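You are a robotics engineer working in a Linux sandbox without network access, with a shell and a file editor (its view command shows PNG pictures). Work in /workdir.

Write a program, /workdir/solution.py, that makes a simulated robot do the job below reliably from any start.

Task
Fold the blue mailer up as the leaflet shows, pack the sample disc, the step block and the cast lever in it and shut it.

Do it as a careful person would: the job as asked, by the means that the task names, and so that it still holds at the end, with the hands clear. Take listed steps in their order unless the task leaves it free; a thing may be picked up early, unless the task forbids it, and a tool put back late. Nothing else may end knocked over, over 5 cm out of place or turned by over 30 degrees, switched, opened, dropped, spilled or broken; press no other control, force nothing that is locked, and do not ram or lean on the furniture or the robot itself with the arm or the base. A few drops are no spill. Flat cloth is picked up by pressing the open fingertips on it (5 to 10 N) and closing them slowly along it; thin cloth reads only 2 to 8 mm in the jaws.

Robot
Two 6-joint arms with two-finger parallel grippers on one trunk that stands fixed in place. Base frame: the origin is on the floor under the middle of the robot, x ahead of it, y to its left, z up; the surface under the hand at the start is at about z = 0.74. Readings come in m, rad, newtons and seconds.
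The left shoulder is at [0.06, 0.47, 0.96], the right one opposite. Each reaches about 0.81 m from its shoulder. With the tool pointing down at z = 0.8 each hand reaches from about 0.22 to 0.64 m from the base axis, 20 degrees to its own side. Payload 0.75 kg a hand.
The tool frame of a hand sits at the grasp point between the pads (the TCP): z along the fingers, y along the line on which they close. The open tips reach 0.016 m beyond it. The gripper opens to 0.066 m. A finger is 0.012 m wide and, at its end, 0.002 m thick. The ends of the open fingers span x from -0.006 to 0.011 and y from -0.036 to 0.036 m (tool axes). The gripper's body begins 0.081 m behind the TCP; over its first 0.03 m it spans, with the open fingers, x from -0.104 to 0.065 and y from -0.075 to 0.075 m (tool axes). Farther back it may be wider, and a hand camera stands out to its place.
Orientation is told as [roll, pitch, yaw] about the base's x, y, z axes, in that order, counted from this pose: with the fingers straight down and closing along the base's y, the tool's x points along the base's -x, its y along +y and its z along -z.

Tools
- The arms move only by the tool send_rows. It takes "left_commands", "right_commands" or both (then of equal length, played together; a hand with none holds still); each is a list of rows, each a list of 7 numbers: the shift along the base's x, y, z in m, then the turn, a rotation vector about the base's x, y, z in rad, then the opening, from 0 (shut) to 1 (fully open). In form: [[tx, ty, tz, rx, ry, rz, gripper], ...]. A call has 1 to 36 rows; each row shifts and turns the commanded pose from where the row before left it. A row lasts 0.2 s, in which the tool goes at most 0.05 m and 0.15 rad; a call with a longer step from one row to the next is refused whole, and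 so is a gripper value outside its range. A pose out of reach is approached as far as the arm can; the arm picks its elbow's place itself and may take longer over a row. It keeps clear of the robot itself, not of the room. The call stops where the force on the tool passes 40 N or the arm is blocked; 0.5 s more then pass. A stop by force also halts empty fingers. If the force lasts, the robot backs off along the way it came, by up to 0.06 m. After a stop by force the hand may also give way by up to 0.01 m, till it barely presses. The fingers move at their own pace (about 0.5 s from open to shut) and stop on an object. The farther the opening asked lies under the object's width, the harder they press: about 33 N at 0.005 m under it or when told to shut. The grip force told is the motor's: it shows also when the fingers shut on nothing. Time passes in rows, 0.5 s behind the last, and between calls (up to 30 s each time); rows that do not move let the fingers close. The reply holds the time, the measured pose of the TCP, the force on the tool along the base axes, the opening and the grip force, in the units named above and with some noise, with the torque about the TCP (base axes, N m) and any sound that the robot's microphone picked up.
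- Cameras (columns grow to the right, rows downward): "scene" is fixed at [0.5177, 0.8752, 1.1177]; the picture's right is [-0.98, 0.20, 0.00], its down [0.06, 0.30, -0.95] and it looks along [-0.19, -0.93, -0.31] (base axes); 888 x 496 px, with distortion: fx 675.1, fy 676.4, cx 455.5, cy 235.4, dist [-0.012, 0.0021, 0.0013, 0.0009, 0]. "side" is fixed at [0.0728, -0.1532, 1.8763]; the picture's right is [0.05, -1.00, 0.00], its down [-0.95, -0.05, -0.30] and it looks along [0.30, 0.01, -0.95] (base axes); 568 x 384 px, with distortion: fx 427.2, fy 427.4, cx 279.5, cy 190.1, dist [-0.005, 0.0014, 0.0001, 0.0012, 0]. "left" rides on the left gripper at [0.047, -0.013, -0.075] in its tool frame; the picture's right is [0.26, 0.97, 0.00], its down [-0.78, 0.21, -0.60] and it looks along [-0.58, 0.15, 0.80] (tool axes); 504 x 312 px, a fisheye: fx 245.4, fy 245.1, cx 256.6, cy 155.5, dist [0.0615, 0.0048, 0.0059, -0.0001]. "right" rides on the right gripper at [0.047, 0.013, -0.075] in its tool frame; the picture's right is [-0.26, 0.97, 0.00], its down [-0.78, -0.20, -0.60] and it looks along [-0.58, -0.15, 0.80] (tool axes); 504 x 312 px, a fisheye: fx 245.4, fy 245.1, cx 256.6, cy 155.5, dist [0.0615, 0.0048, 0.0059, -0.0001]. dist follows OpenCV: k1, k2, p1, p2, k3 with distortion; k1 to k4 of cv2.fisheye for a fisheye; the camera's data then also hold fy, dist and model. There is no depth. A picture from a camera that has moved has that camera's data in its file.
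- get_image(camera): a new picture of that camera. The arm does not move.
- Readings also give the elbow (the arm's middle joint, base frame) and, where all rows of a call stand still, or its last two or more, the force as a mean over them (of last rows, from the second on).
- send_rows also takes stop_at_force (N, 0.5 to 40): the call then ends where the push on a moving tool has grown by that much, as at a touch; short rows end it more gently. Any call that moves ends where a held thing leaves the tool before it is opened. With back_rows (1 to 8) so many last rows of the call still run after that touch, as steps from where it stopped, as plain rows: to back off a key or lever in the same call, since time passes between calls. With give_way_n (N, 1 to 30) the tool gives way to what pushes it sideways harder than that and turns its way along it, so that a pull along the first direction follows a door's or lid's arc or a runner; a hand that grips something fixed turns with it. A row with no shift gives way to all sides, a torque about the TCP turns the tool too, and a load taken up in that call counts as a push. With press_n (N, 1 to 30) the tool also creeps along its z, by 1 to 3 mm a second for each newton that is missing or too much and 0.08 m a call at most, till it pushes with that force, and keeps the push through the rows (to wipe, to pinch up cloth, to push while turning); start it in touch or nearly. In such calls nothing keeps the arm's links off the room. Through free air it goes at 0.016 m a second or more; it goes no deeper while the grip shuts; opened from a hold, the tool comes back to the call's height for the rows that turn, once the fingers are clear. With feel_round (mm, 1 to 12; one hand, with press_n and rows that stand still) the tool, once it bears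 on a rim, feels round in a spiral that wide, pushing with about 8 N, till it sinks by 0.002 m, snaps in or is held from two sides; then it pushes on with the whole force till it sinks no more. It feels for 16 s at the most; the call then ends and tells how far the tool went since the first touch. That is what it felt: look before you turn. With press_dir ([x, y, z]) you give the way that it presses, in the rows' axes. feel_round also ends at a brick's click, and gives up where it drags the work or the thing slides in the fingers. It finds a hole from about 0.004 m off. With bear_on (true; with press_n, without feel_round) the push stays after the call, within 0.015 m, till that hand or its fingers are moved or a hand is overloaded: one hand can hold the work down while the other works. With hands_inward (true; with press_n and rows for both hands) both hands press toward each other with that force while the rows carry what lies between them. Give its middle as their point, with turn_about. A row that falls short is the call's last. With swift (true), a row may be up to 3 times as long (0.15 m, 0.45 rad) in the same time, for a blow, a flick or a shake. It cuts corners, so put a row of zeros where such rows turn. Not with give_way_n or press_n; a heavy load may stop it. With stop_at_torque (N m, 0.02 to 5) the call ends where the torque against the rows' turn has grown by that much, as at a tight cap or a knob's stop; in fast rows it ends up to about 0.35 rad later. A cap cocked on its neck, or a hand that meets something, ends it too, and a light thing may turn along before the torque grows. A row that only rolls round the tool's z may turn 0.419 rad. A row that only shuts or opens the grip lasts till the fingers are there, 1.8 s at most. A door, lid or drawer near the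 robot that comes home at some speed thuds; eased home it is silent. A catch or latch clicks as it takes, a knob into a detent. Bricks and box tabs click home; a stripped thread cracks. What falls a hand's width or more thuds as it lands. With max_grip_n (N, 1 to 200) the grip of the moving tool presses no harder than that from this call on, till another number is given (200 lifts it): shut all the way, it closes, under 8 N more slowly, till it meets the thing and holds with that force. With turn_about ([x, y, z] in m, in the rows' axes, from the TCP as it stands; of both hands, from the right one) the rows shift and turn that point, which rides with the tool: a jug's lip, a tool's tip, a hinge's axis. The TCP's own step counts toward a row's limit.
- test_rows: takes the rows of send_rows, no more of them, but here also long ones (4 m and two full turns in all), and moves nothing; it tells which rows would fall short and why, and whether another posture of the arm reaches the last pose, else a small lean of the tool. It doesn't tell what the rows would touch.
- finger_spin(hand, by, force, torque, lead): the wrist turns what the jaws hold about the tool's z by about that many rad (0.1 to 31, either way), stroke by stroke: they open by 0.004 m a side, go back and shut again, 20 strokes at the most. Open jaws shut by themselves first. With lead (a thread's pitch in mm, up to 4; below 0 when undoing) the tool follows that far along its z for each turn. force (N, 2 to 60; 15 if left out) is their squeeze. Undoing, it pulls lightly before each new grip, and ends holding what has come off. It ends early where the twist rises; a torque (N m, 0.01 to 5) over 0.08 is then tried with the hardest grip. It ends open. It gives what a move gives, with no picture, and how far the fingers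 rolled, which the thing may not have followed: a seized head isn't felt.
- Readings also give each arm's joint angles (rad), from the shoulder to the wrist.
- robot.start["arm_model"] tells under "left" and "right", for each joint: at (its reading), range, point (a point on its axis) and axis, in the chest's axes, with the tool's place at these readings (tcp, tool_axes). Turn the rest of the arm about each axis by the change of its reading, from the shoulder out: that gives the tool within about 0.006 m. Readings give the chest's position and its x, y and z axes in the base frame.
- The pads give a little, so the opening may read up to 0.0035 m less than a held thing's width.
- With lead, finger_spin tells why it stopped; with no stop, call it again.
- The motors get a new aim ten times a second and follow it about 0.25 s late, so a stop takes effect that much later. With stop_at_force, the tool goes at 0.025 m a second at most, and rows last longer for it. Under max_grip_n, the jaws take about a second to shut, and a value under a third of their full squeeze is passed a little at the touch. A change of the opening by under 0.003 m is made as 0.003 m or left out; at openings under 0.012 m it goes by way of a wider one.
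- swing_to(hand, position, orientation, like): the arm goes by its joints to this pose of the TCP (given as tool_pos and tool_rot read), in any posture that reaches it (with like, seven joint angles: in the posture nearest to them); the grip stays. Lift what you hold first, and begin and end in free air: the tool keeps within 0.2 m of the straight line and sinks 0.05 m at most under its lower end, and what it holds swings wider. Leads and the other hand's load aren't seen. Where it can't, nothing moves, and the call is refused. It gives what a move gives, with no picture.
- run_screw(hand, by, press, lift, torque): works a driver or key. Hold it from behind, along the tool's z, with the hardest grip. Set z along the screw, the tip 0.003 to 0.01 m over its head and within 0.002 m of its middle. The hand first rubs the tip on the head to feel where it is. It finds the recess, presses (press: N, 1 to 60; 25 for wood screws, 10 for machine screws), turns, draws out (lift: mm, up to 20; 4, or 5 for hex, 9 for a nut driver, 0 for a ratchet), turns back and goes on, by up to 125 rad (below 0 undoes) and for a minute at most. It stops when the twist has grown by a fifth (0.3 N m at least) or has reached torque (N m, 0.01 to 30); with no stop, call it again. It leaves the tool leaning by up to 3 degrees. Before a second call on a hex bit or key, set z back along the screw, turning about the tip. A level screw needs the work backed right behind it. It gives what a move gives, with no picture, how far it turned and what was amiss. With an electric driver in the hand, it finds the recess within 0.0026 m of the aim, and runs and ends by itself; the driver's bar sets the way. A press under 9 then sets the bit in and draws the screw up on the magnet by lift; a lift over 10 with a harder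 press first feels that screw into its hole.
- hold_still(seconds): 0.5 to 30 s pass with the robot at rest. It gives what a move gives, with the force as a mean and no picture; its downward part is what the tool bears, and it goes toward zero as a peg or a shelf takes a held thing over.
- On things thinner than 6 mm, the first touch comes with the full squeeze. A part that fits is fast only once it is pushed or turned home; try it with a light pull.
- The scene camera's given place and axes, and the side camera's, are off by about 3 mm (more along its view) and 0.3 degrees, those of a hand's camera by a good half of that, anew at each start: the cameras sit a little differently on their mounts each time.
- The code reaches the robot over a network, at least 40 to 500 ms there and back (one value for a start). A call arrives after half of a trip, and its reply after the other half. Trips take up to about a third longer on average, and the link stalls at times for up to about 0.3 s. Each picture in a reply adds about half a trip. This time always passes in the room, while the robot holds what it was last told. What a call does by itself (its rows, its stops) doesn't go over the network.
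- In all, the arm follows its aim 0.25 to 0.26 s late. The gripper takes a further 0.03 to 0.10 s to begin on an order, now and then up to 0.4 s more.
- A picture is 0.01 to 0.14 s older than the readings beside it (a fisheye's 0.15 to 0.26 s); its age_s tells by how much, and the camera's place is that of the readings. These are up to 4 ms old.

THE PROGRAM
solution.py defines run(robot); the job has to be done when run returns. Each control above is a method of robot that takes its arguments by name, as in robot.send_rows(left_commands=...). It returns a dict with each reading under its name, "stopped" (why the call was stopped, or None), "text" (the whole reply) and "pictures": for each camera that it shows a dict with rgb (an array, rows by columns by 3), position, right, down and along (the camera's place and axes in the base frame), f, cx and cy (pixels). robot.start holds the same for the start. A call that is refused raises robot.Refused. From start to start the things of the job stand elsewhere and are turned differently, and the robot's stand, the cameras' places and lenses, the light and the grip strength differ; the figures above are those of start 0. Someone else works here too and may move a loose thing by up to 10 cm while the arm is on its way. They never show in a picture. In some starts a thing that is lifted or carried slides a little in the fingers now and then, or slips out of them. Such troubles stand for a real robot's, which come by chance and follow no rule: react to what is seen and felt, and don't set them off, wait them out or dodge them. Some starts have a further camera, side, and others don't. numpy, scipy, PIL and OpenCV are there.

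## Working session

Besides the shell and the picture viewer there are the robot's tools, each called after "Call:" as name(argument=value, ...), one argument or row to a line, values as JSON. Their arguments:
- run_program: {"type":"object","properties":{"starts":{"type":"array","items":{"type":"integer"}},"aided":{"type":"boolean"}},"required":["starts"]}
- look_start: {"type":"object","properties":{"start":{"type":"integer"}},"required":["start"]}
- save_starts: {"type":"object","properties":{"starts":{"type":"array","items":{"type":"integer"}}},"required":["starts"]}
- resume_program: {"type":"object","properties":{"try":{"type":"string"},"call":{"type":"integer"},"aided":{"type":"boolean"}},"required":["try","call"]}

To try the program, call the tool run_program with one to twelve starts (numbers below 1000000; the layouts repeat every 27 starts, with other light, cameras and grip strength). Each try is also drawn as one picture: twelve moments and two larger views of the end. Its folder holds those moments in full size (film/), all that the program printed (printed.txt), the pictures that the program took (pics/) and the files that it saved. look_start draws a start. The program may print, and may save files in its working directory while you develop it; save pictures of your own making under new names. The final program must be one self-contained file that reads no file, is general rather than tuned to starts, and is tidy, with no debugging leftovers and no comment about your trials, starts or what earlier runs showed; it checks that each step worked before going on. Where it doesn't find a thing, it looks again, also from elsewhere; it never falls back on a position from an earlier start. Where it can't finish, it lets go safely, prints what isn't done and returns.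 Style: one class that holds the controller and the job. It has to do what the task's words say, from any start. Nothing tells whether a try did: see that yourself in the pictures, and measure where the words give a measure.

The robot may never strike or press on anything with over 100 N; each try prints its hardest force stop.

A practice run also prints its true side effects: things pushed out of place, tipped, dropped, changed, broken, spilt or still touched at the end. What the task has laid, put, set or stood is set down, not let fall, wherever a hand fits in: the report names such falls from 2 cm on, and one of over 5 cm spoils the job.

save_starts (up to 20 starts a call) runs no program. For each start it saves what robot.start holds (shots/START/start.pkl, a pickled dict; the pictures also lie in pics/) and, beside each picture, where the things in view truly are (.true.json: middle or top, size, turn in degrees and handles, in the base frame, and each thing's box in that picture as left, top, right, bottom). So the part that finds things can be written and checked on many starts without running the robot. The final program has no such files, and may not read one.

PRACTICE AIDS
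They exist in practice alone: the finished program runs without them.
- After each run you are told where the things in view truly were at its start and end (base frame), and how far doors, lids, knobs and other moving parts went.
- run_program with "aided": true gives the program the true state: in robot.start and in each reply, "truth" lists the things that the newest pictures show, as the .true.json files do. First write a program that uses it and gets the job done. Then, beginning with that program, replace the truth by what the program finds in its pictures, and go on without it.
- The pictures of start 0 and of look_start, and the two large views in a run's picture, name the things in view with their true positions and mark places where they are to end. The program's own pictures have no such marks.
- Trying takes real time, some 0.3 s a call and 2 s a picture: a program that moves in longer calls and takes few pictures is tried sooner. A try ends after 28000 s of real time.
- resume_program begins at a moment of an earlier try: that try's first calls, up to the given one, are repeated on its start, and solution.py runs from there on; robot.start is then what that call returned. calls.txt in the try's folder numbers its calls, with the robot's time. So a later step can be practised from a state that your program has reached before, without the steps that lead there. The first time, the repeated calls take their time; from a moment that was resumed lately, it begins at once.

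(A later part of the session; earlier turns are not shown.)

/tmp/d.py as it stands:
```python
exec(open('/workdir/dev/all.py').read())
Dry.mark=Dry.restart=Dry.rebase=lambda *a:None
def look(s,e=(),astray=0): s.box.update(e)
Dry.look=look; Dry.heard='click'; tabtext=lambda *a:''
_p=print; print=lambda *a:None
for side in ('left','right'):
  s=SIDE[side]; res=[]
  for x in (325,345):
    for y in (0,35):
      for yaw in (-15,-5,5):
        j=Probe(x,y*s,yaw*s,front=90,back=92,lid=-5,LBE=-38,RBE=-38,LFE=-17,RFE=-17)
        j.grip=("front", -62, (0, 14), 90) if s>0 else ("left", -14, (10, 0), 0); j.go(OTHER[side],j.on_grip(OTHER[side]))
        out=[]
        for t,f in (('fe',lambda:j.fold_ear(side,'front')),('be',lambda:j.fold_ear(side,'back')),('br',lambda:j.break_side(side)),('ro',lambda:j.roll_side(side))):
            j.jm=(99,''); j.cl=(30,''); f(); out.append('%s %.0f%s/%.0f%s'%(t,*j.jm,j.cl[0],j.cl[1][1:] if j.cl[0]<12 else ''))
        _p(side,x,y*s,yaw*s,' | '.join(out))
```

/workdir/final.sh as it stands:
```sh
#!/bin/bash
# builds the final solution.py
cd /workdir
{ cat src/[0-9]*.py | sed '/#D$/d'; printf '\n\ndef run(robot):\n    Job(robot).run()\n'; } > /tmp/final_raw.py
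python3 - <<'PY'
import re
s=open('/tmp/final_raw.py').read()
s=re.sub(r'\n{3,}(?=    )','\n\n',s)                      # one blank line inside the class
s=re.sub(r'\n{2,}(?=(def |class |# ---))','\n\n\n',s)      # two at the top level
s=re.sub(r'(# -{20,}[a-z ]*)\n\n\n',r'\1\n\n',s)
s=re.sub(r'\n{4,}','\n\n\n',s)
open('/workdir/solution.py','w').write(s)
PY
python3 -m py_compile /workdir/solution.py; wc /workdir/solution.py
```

Call:
run_program(
  starts=[4022,4031,3023,1015],
  aided=true,
)

```text
start 4022: the program ran to its end; ended at 333 s after 194 calls; force stops 0; side effects: none; picture: runs/130_start4022/film.png
truly, at the start (base frame, m): blue mailer middle [0.271, 0.004, 0.741], turned -118.0 degrees; sample disc middle [0.327, 0.5, 0.748], turned 8.0 degrees; blue mailer inside top [0.275, 0.002, 0.743], turned -118.0 degrees; step block middle [0.286, 0.349, 0.748], turned 108.0 degrees; cast lever middle [0.459, -0.256, 0.748], turned -167.0 degrees; blue mailer back wall middle [0.356, -0.041, 0.741], turned to -0.0 degrees (shut 90.0, open 0.0); blue mailer lid middle [0.44, -0.085, 0.741], turned to -0.0 degrees (shut 90.0, open 0.0); blue mailer right back ear middle [0.298, -0.148, 0.741], turned to 0.0 degrees (shut 90.0, open 0.0); blue mailer right lid wing middle [0.387, -0.185, 0.741], turned to 0.0 degrees (shut 90.0, open 0.0); blue mailer left back ear middle [0.412, 0.069, 0.741], turned to 0.0 degrees (shut 90.0, open 0.0); blue mailer right outer wall middle [0.209, -0.113, 0.741], turned to 0.0 degrees (shut 90.0, open 0.0); blue mailer left lid wing middle [0.493, 0.015, 0.741], turned to 0.0 degrees (shut 90.0, open 0.0); blue mailer left outer wall middle [0.333, 0.122, 0.741], turned to 0.0 degrees (shut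 90.0, open 0.0); blue mailer right wall top middle [0.191, -0.147, 0.741], turned to 0.0 degrees (shut 90.0, open 0.0); blue mailer front wall middle [0.186, 0.049, 0.741], turned to 0.0 degrees (shut 90.0, open 0.0); blue mailer tuck flap middle [0.52, -0.127, 0.741], turned to -0.0 degrees (shut 90.0, open 0.0)
truly, at the end (base frame, m): blue mailer middle [0.369, 0.038, 0.741], turned -10.0 degrees; sample disc middle [0.327, 0.5, 0.748], turned 8.0 degrees; blue mailer inside top [0.37, 0.042, 0.743], turned -10.0 degrees; step block middle [0.429, 0.436, 0.748], turned 178.0 degrees; cast lever middle [0.423, -0.442, 0.748], turned 178.0 degrees; blue mailer left lid wing middle [0.292, 0.246, 0.742], turned to 0.1 degrees (shut 90.0, open 0.0); blue mailer tuck flap middle [0.42, 0.315, 0.742], turned to 0.0 degrees (shut 90.0, open 0.0); blue mailer lid middle [0.403, 0.226, 0.742], turned to -0.0 degrees (shut 90.0, open 0.0); blue mailer left back ear middle [0.265, 0.153, 0.742], turned to 0.2 degrees (shut 90.0, open 0.0); blue mailer back wall middle [0.386, 0.133, 0.742], turned to 0.0 degrees (shut 90.0, open 0.0); blue mailer right lid wing middle [0.514, 0.206, 0.742], turned to 0.1 degrees (shut 90.0, open 0.0); blue mailer left outer wall middle [0.238, 0.062, 0.742], turned to 0.0 degrees (shut 90.0, open 0.0); blue mailer right back ear middle [0.506, 0.109, 0.742], turned to 0.2 degrees (shut 90.0, open 0.0); blue mailer left wall top middle [0.201, 0.069, 0.742], turned to 0.1 degrees (shut 90.0, open 0.0); blue mailer right front ear middle [0.469, -0.058, 0.776], turned to -41.4 degrees (shut 90.0, open 0.0); blue mailer front wall middle [0.358, -0.019, 0.776], turned to 95.4 degrees (shut 90.0, open 0.0)
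truly, parts that move: blue mailer back wall turns from 90 (shut) to 0 (open) degrees: -0 at the start, -0 to -0 on the way, 0 at the end; blue mailer lid turns from 90 (shut) to 0 (open) degrees: -0 at the start, -0 to 0.1 on the way, -0 at the end; blue mailer right back ear turns from 90 (shut) to 0 (open) degrees: 0 at the start, 0 to 0.2 on the way, 0.2 at the end; blue mailer right lid wing turns from 90 (shut) to 0 (open) degrees: 0 at the start, 0 to 0.2 on the way, 0.1 at the end; blue mailer left back ear turns from 90 (shut) to 0 (open) degrees: 0 at the start, 0 to 0.2 on the way, 0.2 at the end; blue mailer right outer wall turns from 90 (shut) to 0 (open) degrees: 0 at the start, 0 to 0.1 on the way, 0 at the end; blue mailer left lid wing turns from 90 (shut) to 0 (open) degrees: 0 at the start, 0 to 0.2 on the way, 0.1 at the end; blue mailer left outer wall turns from 90 (shut) to 0 (open) degrees: 0 at the start, 0 to 0.5 on the way, 0 at the end

start 4031: the program ran to its end; ended at 361 s after 228 calls; force stops 0; side effects: none; picture: runs/130_start4031/film.png
truly, at the start (base frame, m): blue mailer middle [0.247, -0.051, 0.741], turned -115.0 degrees; sample disc middle [0.463, 0.166, 0.748], turned 7.0 degrees; blue mailer inside top [0.251, -0.053, 0.743], turned -115.0 degrees; step block middle [0.544, 0.302, 0.748], turned 166.0 degrees; cast lever middle [0.422, -0.314, 0.748], turned -87.0 degrees; blue mailer back wall middle [0.334, -0.092, 0.741], turned to -0.0 degrees (shut 90.0, open 0.0); blue mailer right back ear middle [0.281, -0.202, 0.741], turned to 0.0 degrees (shut 90.0, open 0.0); blue mailer lid middle [0.42, -0.132, 0.741], turned to -0.0 degrees (shut 90.0, open 0.0); blue mailer right lid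 wing middle [0.372, -0.234, 0.741], turned to 0.0 degrees (shut 90.0, open 0.0); blue mailer right outer wall middle [0.191, -0.171, 0.741], turned to 0.0 degrees (shut 90.0, open 0.0); blue mailer left back ear middle [0.385, 0.02, 0.741], turned to 0.0 degrees (shut 90.0, open 0.0); blue mailer right wall top middle [0.175, -0.206, 0.741], turned to 0.0 degrees (shut 90.0, open 0.0); blue mailer left lid wing middle [0.468, -0.03, 0.741], turned to 0.0 degrees (shut 90.0, open 0.0); blue mailer left inner wall middle [0.336, 0.137, 0.741], turned to 0.0 degrees (shut 90.0, open 0.0); blue mailer tuck flap middle [0.502, -0.171, 0.741], turned to -0.0 degrees (shut 90.0, open 0.0); blue mailer left wall top middle [0.32, 0.104, 0.741], turned to 0.0 degrees (shut 90.0, open 0.0)
truly, at the end (base frame, m): blue mailer middle [0.37, 0.036, 0.741], turned -8.0 degrees; sample disc middle [0.324, 0.438, 0.748], turned 144.0 degrees; blue mailer inside top [0.37, 0.04, 0.743], turned -8.0 degrees; step block middle [0.424, 0.438, 0.748], turned 180.0 degrees; cast lever middle [0.422, -0.44, 0.748], turned -178.0 degrees; blue mailer tuck flap middle [0.408, 0.314, 0.742], turned to 0.0 degrees (shut 90.0, open 0.0); blue mailer left lid wing middle [0.284, 0.24, 0.742], turned to 0.1 degrees (shut 90.0, open 0.0); blue mailer lid middle [0.396, 0.225, 0.742], turned to -0.0 degrees (shut 90.0, open 0.0); blue mailer left back ear middle [0.261, 0.146, 0.742], turned to 0.2 degrees (shut 90.0, open 0.0); blue mailer back wall middle [0.383, 0.131, 0.742], turned to 0.0 degrees (shut 90.0, open 0.0); blue mailer right lid wing middle [0.508, 0.21, 0.742], turned to 0.3 degrees (shut 90.0, open 0.0); leaflet middle [0.653, -0.407, 0.873], turned -99.0 degrees; blue mailer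 right back ear middle [0.504, 0.113, 0.742], turned to 0.2 degrees (shut 90.0, open 0.0); blue mailer left outer wall middle [0.238, 0.054, 0.742], turned to 0.0 degrees (shut 90.0, open 0.0); blue mailer right front ear middle [0.473, -0.056, 0.777], turned to -44.3 degrees (shut 90.0, open 0.0); blue mailer front wall middle [0.362, -0.021, 0.776], turned to 96.4 degrees (shut 90.0, open 0.0)
truly, parts that move: blue mailer back wall turns from 90 (shut) to 0 (open) degrees: -0 at the start, -0 to -0 on the way, 0 at the end; blue mailer right back ear turns from 90 (shut) to 0 (open) degrees: 0 at the start, 0 to 0.2 on the way, 0.2 at the end; blue mailer lid turns from 90 (shut) to 0 (open) degrees: -0 at the start, -0 to -0 on the way, -0 at the end; blue mailer right lid wing turns from 90 (shut) to 0 (open) degrees: 0 at the start, 0 to 0.3 on the way, 0.3 at the end; blue mailer right outer wall turns from 90 (shut) to 0 (open) degrees: 0 at the start, 0 to 0.1 on the way, -0 at the end; blue mailer left back ear turns from 90 (shut) to 0 (open) degrees: 0 at the start, 0 to 0.2 on the way, 0.2 at the end; blue mailer right wall top turns from 90 (shut) to 0 (open) degrees: 0 at the start, 0 to 0.2 on the way, 0.1 at the end; blue mailer left lid wing turns from 90 (shut) to 0 (open) degrees: 0 at the start, 0 to 0.2 on the way, 0.1 at the end

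start 3023: the program ran to its end; ended at 396 s after 216 calls; force stops 0; side effects: none; picture: runs/130_start3023/film.png
truly, at the start (base frame, m): blue mailer middle [0.271, 0.004, 0.741], turned -118.0 degrees; sample disc middle [0.327, 0.5, 0.748], turned 8.0 degrees; blue mailer inside top [0.275, 0.002, 0.743], turned -118.0 degrees; step block middle [0.286, 0.349, 0.748], turned 108.0 degrees; cast lever middle [0.459, -0.256, 0.748], turned -167.0 degrees; blue mailer back wall middle [0.356, -0.041, 0.741], turned to -0.0 degrees (shut 90.0, open 0.0); blue mailer left inner wall middle [0.368, 0.188, 0.741], turned to 0.0 degrees (shut 90.0, open 0.0); blue mailer right outer wall middle [0.209, -0.113, 0.741], turned to 0.0 degrees (shut 90.0, open 0.0); blue mailer right back ear middle [0.298, -0.148, 0.741], turned to 0.0 degrees (shut 90.0, open 0.0); blue mailer front wall middle [0.186, 0.049, 0.741], turned to 0.0 degrees (shut 90.0, open 0.0); blue mailer left wall top middle [0.351, 0.155, 0.741], turned to 0.0 degrees (shut 90.0, open 0.0); blue mailer right wall top middle [0.191, -0.147, 0.741], turned to 0.0 degrees (shut 90.0, open 0.0); blue mailer left front ear middle [0.244, 0.157, 0.741], turned to -0.0 degrees (shut 90.0, open 0.0); blue mailer left outer wall middle [0.333, 0.122, 0.741], turned to 0.0 degrees (shut 90.0, open 0.0); blue mailer left back ear middle [0.412, 0.069, 0.741], turned to 0.0 degrees (shut 90.0, open 0.0); blue mailer lid middle [0.44, -0.085, 0.741], turned to -0.0 degrees (shut 90.0, open 0.0)
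truly, at the end (base frame, m): blue mailer middle [0.376, 0.044, 0.742], turned -8.0 degrees; sample disc middle [0.327, 0.5, 0.748], turned 8.0 degrees; blue mailer inside top [0.377, 0.048, 0.743], turned -8.0 degrees; step block middle [0.427, 0.435, 0.748], turned 179.0 degrees; cast lever middle [0.418, -0.442, 0.748], turned 179.0 degrees; blue mailer tuck flap middle [0.416, 0.323, 0.742], turned to 0.0 degrees (shut 90.0, open 0.0); blue mailer left lid wing middle [0.291, 0.249, 0.742], turned to 0.2 degrees (shut 90.0, open 0.0); blue mailer lid middle [0.403, 0.233, 0.741], turned to 0.0 degrees (shut 90.0, open 0.0); blue mailer left back ear middle [0.268, 0.155, 0.742], turned to 0.1 degrees (shut 90.0, open 0.0); blue mailer back wall middle [0.39, 0.139, 0.742], turned to -0.0 degrees (shut 90.0, open 0.0); blue mailer right lid wing middle [0.515, 0.217, 0.742], turned to 0.1 degrees (shut 90.0, open 0.0); blue mailer left outer wall middle [0.245, 0.063, 0.742], turned to 0.0 degrees (shut 90.0, open 0.0); blue mailer right back ear middle [0.511, 0.121, 0.742], turned to 0.2 degrees (shut 90.0, open 0.0); blue mailer left wall top middle [0.207, 0.068, 0.742], turned to 0.1 degrees (shut 90.0, open 0.0); blue mailer left inner wall middle [0.17, 0.073, 0.742], turned to -0.0 degrees (shut 90.0, open 0.0); blue mailer right front ear middle [0.479, -0.048, 0.777], turned to -44.1 degrees (shut 90.0, open 0.0)
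truly, parts that move: blue mailer back wall turns from 90 (shut) to 0 (open) degrees: -0 at the start, -0 to -0 on the way, -0 at the end; blue mailer left inner wall turns from 90 (shut) to 0 (open) degrees: 0 at the start, 0 to 0 on the way, -0 at the end; blue mailer right outer wall turns from 90 (shut) to 0 (open) degrees: 0 at the start, 0 to 0.1 on the way, 0 at the end; blue mailer right back ear turns from 90 (shut) to 0 (open) degrees: 0 at the start, 0 to 0.2 on the way, 0.2 at the end; blue mailer front wall turns from 90 (shut) to 0 (open) degrees: 0 at the start, 0 to 160.8 on the way, 96.3 at the end; blue mailer left wall top turns from 90 (shut) to 0 (open) degrees: 0 at the start, 0 to 0.2 on the way, 0.1 at the end; blue mailer right wall top turns from 90 (shut) to 0 (open) degrees: 0 at the start, 0 to 0.2 on the way, 0.2 at the end; blue mailer left front ear turns from 90 (shut) to 0 (open) degrees: -0 at the start, -77.1 to 0.1 on the way, -44.1 at the end

start 1015: the program ran to its end; ended at 422 s after 242 calls; force stops 0; side effects: none; picture: runs/130_start1015/film.png
truly, at the start (base frame, m): blue mailer middle [0.243, -0.062, 0.741], turned -113.0 degrees; sample disc middle [0.628, 0.065, 0.748], turned -33.0 degrees; blue mailer inside top [0.247, -0.064, 0.743], turned -113.0 degrees; step block middle [0.402, 0.178, 0.748], turned -54.0 degrees; cast lever middle [0.428, -0.344, 0.748], turned 134.0 degrees; blue mailer left wall top middle [0.309, 0.095, 0.741], turned to 0.0 degrees (shut 90.0, open 0.0); blue mailer left inner wall middle [0.323, 0.13, 0.741], turned to 0.0 degrees (shut 90.0, open 0.0); blue mailer left outer wall middle [0.294, 0.06, 0.741], turned to 0.0 degrees (shut 90.0, open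 0.0); blue mailer left back ear middle [0.378, 0.014, 0.741], turned to 0.0 degrees (shut 90.0, open 0.0); blue mailer right lid wing middle [0.376, -0.24, 0.741], turned to 0.0 degrees (shut 90.0, open 0.0); blue mailer left front ear middle [0.203, 0.087, 0.741], turned to -0.0 degrees (shut 90.0, open 0.0); blue mailer right back ear middle [0.284, -0.212, 0.741], turned to 0.0 degrees (shut 90.0, open 0.0); blue mailer lid middle [0.419, -0.136, 0.741], turned to -0.0 degrees (shut 90.0, open 0.0); blue mailer back wall middle [0.332, -0.099, 0.741], turned to -0.0 degrees (shut 90.0, open 0.0); blue mailer left lid wing middle [0.463, -0.032, 0.741], turned to 0.0 degrees (shut 90.0, open 0.0); blue mailer tuck flap middle [0.503, -0.17, 0.741], turned to -0.0 degrees (shut 90.0, open 0.0)
truly, at the end (base frame, m): blue mailer middle [0.379, 0.046, 0.741], turned -7.0 degrees; sample disc middle [0.328, 0.438, 0.748], turned 148.0 degrees; blue mailer inside top [0.379, 0.05, 0.743], turned -7.0 degrees; step block middle [0.432, 0.437, 0.748], turned 0.0 degrees; cast lever middle [0.423, -0.442, 0.748], turned 3.0 degrees; blue mailer tuck flap middle [0.412, 0.325, 0.742], turned to 0.0 degrees (shut 90.0, open 0.0); blue mailer left lid wing middle [0.289, 0.249, 0.742], turned to 0.1 degrees (shut 90.0, open 0.0); blue mailer lid middle [0.401, 0.235, 0.741], turned to -0.0 degrees (shut 90.0, open 0.0); blue mailer left back ear middle [0.268, 0.154, 0.742], turned to 0.2 degrees (shut 90.0, open 0.0); blue mailer back wall middle [0.39, 0.141, 0.742], turned to -0.0 degrees (shut 90.0, open 0.0); blue mailer right lid wing middle [0.513, 0.222, 0.742], turned to 0.2 degrees (shut 90.0, open 0.0); leaflet middle [0.641, -0.453, 0.873], turned -106.0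 degrees; blue mailer right back ear middle [0.511, 0.126, 0.742], turned to 0.2 degrees (shut 90.0, open 0.0); blue mailer left outer wall middle [0.247, 0.061, 0.742], turned to 0.0 degrees (shut 90.0, open 0.0); blue mailer left wall top middle [0.209, 0.066, 0.742], turned to 0.2 degrees (shut 90.0, open 0.0); blue mailer left inner wall middle [0.172, 0.07, 0.742], turned to -0.0 degrees (shut 90.0, open 0.0)
truly, parts that move: blue mailer left wall top turns from 90 (shut) to 0 (open) degrees: 0 at the start, 0 to 0.4 on the way, 0.2 at the end; blue mailer left inner wall turns from 90 (shut) to 0 (open) degrees: 0 at the start, 0 to 0 on the way, -0 at the end; blue mailer left outer wall turns from 90 (shut) to 0 (open) degrees: 0 at the start, 0 to 0.3 on the way, 0 at the end; blue mailer left back ear turns from 90 (shut) to 0 (open) degrees: 0 at the start, 0 to 0.2 on the way, 0.2 at the end; blue mailer right lid wing turns from 90 (shut) to 0 (open) degrees: 0 at the start, 0 to 0.2 on the way, 0.2 at the end; blue mailer left front ear turns from 90 (shut) to 0 (open) degrees: -0 at the start, -74.3 to 0.2 on the way, -42.3 at the end; blue mailer right back ear turns from 90 (shut) to 0 (open) degrees: 0 at the start, 0 to 0.2 on the way, 0.2 at the end; blue mailer lid turns from 90 (shut) to 0 (open) degrees: -0 at the start, -0 to -0 on the way, -0 at the end
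```

```bash
cd /workdir && for r in runs/130_*; do echo == $r; sed -n '/MARK hold/,$p' $r/log.txt | grep -E "bears|slid|lift|slip|TRUE|^[0-9]+  l at|look \(|#|TROUB" | cut -c1-150; done
```

```text
== runs/130_start1015
188 bears l at [-8.8 30.3  1.6] err [-0.3 -0.3  0.1] F [ -4.3  -3.8 -14.3] w 0.0
189 look (379,47,83.7)  [373 0.94 x1] d(3.1,1.2,0.7) 
193 bears l at [-7.9 31.5  1.5] err [-0. -0.  0.] F [ -2.7  -1.4 -15.5] w 0.0
200 slid r at [-102.6   39.9   21.1] err [-3.6 -1.4 -0.3] F [ 9.6  4.6 -6.2] w 66.0
   slip [ 0.2 14.9  0.2]
201 lift r at [-70.8  37.6  72. ] err [ 0.3 -2.4 -0.3] F [ 15.3  -3.1 -10.1] w 66.0
201  TRUE (377,48,83.0) front=51 tilt 0
201  l at [-5.5 29.9  1.7] err [ 2.4 -1.7  0.2] F [ -4.9  -1.9 -17.3] w 0.0
206 look (381,49,83.5) front=20 [301 0.95 x1] d(2.9,1.0,0.5) 
219 bears l at [16.5 28.6  2. ] err [-0.3 -0.3  0.5] F [ -4.1  -3.8 -15.4] w 0.0
221 bears l at [16.5 28.5  1.9] err [0. 0. 0.] F [ -4.4  -4.3 -18.9] w 0.0
222 look (381,47,83.6) front=20 [323 0.95 x1] d(3.5,0.4,0.6) 
231  l at [17.8 28.8  1.9] err [-0.3 -0.4 -0. ] F [ -4.5  -2.9 -18.9] w 0.0
233 max TRUE (378,46,83.0) front=160 LFE=-74 RFE=-74 tilt 0
240 look (382,47,83.6) front=97 LFE=-43 RFE=-43 [651 0.92 x1] d(2.8,1.0,0.6) 
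== runs/130_start3023
164 bears l at [-10.8  27.2   3.3] err [-0.4 -0.3  0.3] F [ -3.8  -3.2 -13. ] w 0.0
165 look (378,48,82.4)  [397 0.95 x1] d(5.4,1.7,0.4) 
169 bears l at [-9.  28.6  3.2] err [0. 0. 0.] F [ -3.6  -4.2 -19.2] w 0.0
174 slid r at [-102.9   42.7   21.4] err [-2.1  1.8 -0. ] F [10.3  2.5 -9.7] w 65.9
   slip [-0.1 17.7  0.5]
175 lift r at [-69.9  41.6  74.5] err [ 1.5 -1.1  2. ] F [12.6 -0.5 -8.7] w 65.9
175  TRUE (374,47,82.0) front=54 tilt 0
175  l at [-7.6 27.1  2.8] err [ 1.4 -1.5 -0.3] F [ -5.1  -4.8 -19.3] w 0.0
180 look (380,48,82.1) front=22 [340 0.95 x1] d(5.9,1.1,0.1) 
193 bears l at [17.3 30.1  2.9] err [ 0. -0. -0.] F [ -4.1  -5.2 -15.6] w 0.0
195 bears l at [16.8 29.4  2.8] err [-0.1 -0.  -0.1] F [ -4.5  -3.7 -18.8] w 0.0
196 look (382,45,82.2) front=22 [362 0.96 x1] d(5.7,1.4,0.2) 
205  l at [19.3 31.   2.7] err [ 0.1 -0.5 -0.2] F [ -3.8  -3.  -18.2] w 0.0
207 max TRUE (376,44,82.0) front=161 LFE=-77 RFE=-77 tilt 0
214 look (382,46,82.3) front=98 LFE=-46 RFE=-46 [783 0.95 x1] d(6.0,2.3,0.3) 
== runs/130_start4022
140 bears l at [-9.  26.4  2.2] err [0. 0. 0.] F [ -1.3  -1.5 -15. ] w 0.0
141 look (372,37,80.5)  [426 0.96 x1] d(6.1,1.5,0.5) 
145 bears l at [-6.7 28.5  2.2] err [-0.  -0.   0.1] F [ -0.2  -0.3 -16.2] w 0.0
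152 slid r at [-102.2   34.1   21.8] err [-1.5 -7.1  0.3] F [10.8  4.9 -7.6] w 65.9
   slip [0.7 9.1 0.9]
153 lift r at [-67.6  32.2  74.3] err [ 3.1 -1.9  1.4] F [ 9.3 -1.5 -3.9] w 65.9
153  TRUE (369,39,80.0) front=53 tilt 0
153  l at [-3.4 26.2  2.1] err [ 3.3 -2.3 -0. ] F [ -3.5  -2.7 -19.5] w 0.0
158 look (375,40,80.0) front=22 [373 0.95 x1] d(5.9,0.6,0.0) 
171 bears l at [18.8 27.5  2. ] err [-0.3 -0.3  0.1] F [ -3.7  -4.5 -14.6] w 0.0
173 bears l at [18.7 27.3  1.9] err [0. 0. 0.] F [ -0.5   0.1 -17.3] w 0.0
174 look (375,39,80.0) front=22 [390 0.94 x1] d(6.3,0.6,0.0) 
183  l at [19.9 28.1  1.8] err [ 0.3  0.2 -0.1] F [ -1.6  -1.4 -18.4] w 0.0
185 max TRUE (369,38,80.0) front=160 LFE=-73 RFE=-73 tilt 0
192 look (375,41,80.0) front=97 LFE=-44 RFE=-44 [785 0.96 x1] d(5.7,2.8,-0.0) 
== runs/130_start4031
156 bears l at [-10.1  27.9   1.3] err [-0.3 -0.2  0.1] F [ -4.8  -4.3 -13.2] w 0.0
157 look (373,37,82.4)  [437 0.96 x1] d(5.8,1.2,0.4) 
161 bears l at [-7.5 29.8  1.2] err [-0.1 -0.1  0. ] F [ -6.7  -6.  -20.5] w 0.0
169 slid r at [-103.4   29.7   22.5] err [ -3.4 -10.2   0.4] F [11.   5.4 -5.1] w 65.9
   slip [-0.6  4.7  1.6]
170 lift r at [-63.3  42.1  74.9] err [ 8.6 12.4  1.4] F [ 2.1 -1.8 -0.7] w 65.9
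170  TRUE (368,36,82.0)  tilt 0
170  l at [-7.6 29.5  1.5] err [-0.2 -0.4  0.3] F [ -5.6  -4.5 -21.7] w 0.0
175 look (374,37,82.4)  [440 0.95 x1] d(5.5,1.1,0.4) 
179 bears l at [-7.4 29.5  1.3] err [0. 0. 0.] F [ -4.5  -3.1 -18.2] w 0.0
185 slid r at [-103.    35.8   22.3] err [-0.8 -4.2  0.3] F [ 9.   6.3 -1.9] w 65.9
   slip [-0.1 10.8  1.4]
186 lift r at [-73.5  30.9  72.7] err [-2.1 -4.9 -0.7] F [10.5 -1.4 -5. ] w 65.9
186  TRUE (369,37,82.0) front=50 tilt 0
186  l at [-6.1 28.8  1.2] err [ 1.4 -0.7 -0. ] F [ -4.3  -3.9 -18.5] w 0.0
191 look (375,38,82.4) front=20 [364 0.95 x1] d(5.5,0.8,0.4) 
205 bears l at [18.1 29.   1.2] err [0. 0. 0.] F [ -4.1  -3.8 -14. ] w 0.0
207 bears l at [18.1 28.9  1.1] err [ 0.  -0.1 -0. ] F [ -3.9  -3.3 -18.9] w 0.0
208 look (375,37,82.4) front=20 [395 0.96 x1] d(5.7,0.8,0.4) 
217  l at [19.4 28.8  1. ] err [ 0.4 -0.6 -0.1] F [ -2.8  -1.3 -18.2] w 0.0
219 max TRUE (370,36,82.0) front=161 LFE=-77 RFE=-77 tilt 0
226 look (375,37,82.5) front=97 LFE=-46 RFE=-46 [789 0.95 x1] d(5.5,1.3,0.5) 
```

```bash
cd /workdir && ./final.sh && python3 /tmp/c.py; cp solution.py /tmp/final_v4.py; cp -r src src_bak10
```

```text
 1592  9925 81515 /workdir/solution.py
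undefined set()
undefined attrs set()
long lines []
['                print(f"{name}: {trouble}")', '            print("Not done: " + ", ".join(stage[0] for stage in stages))']
```

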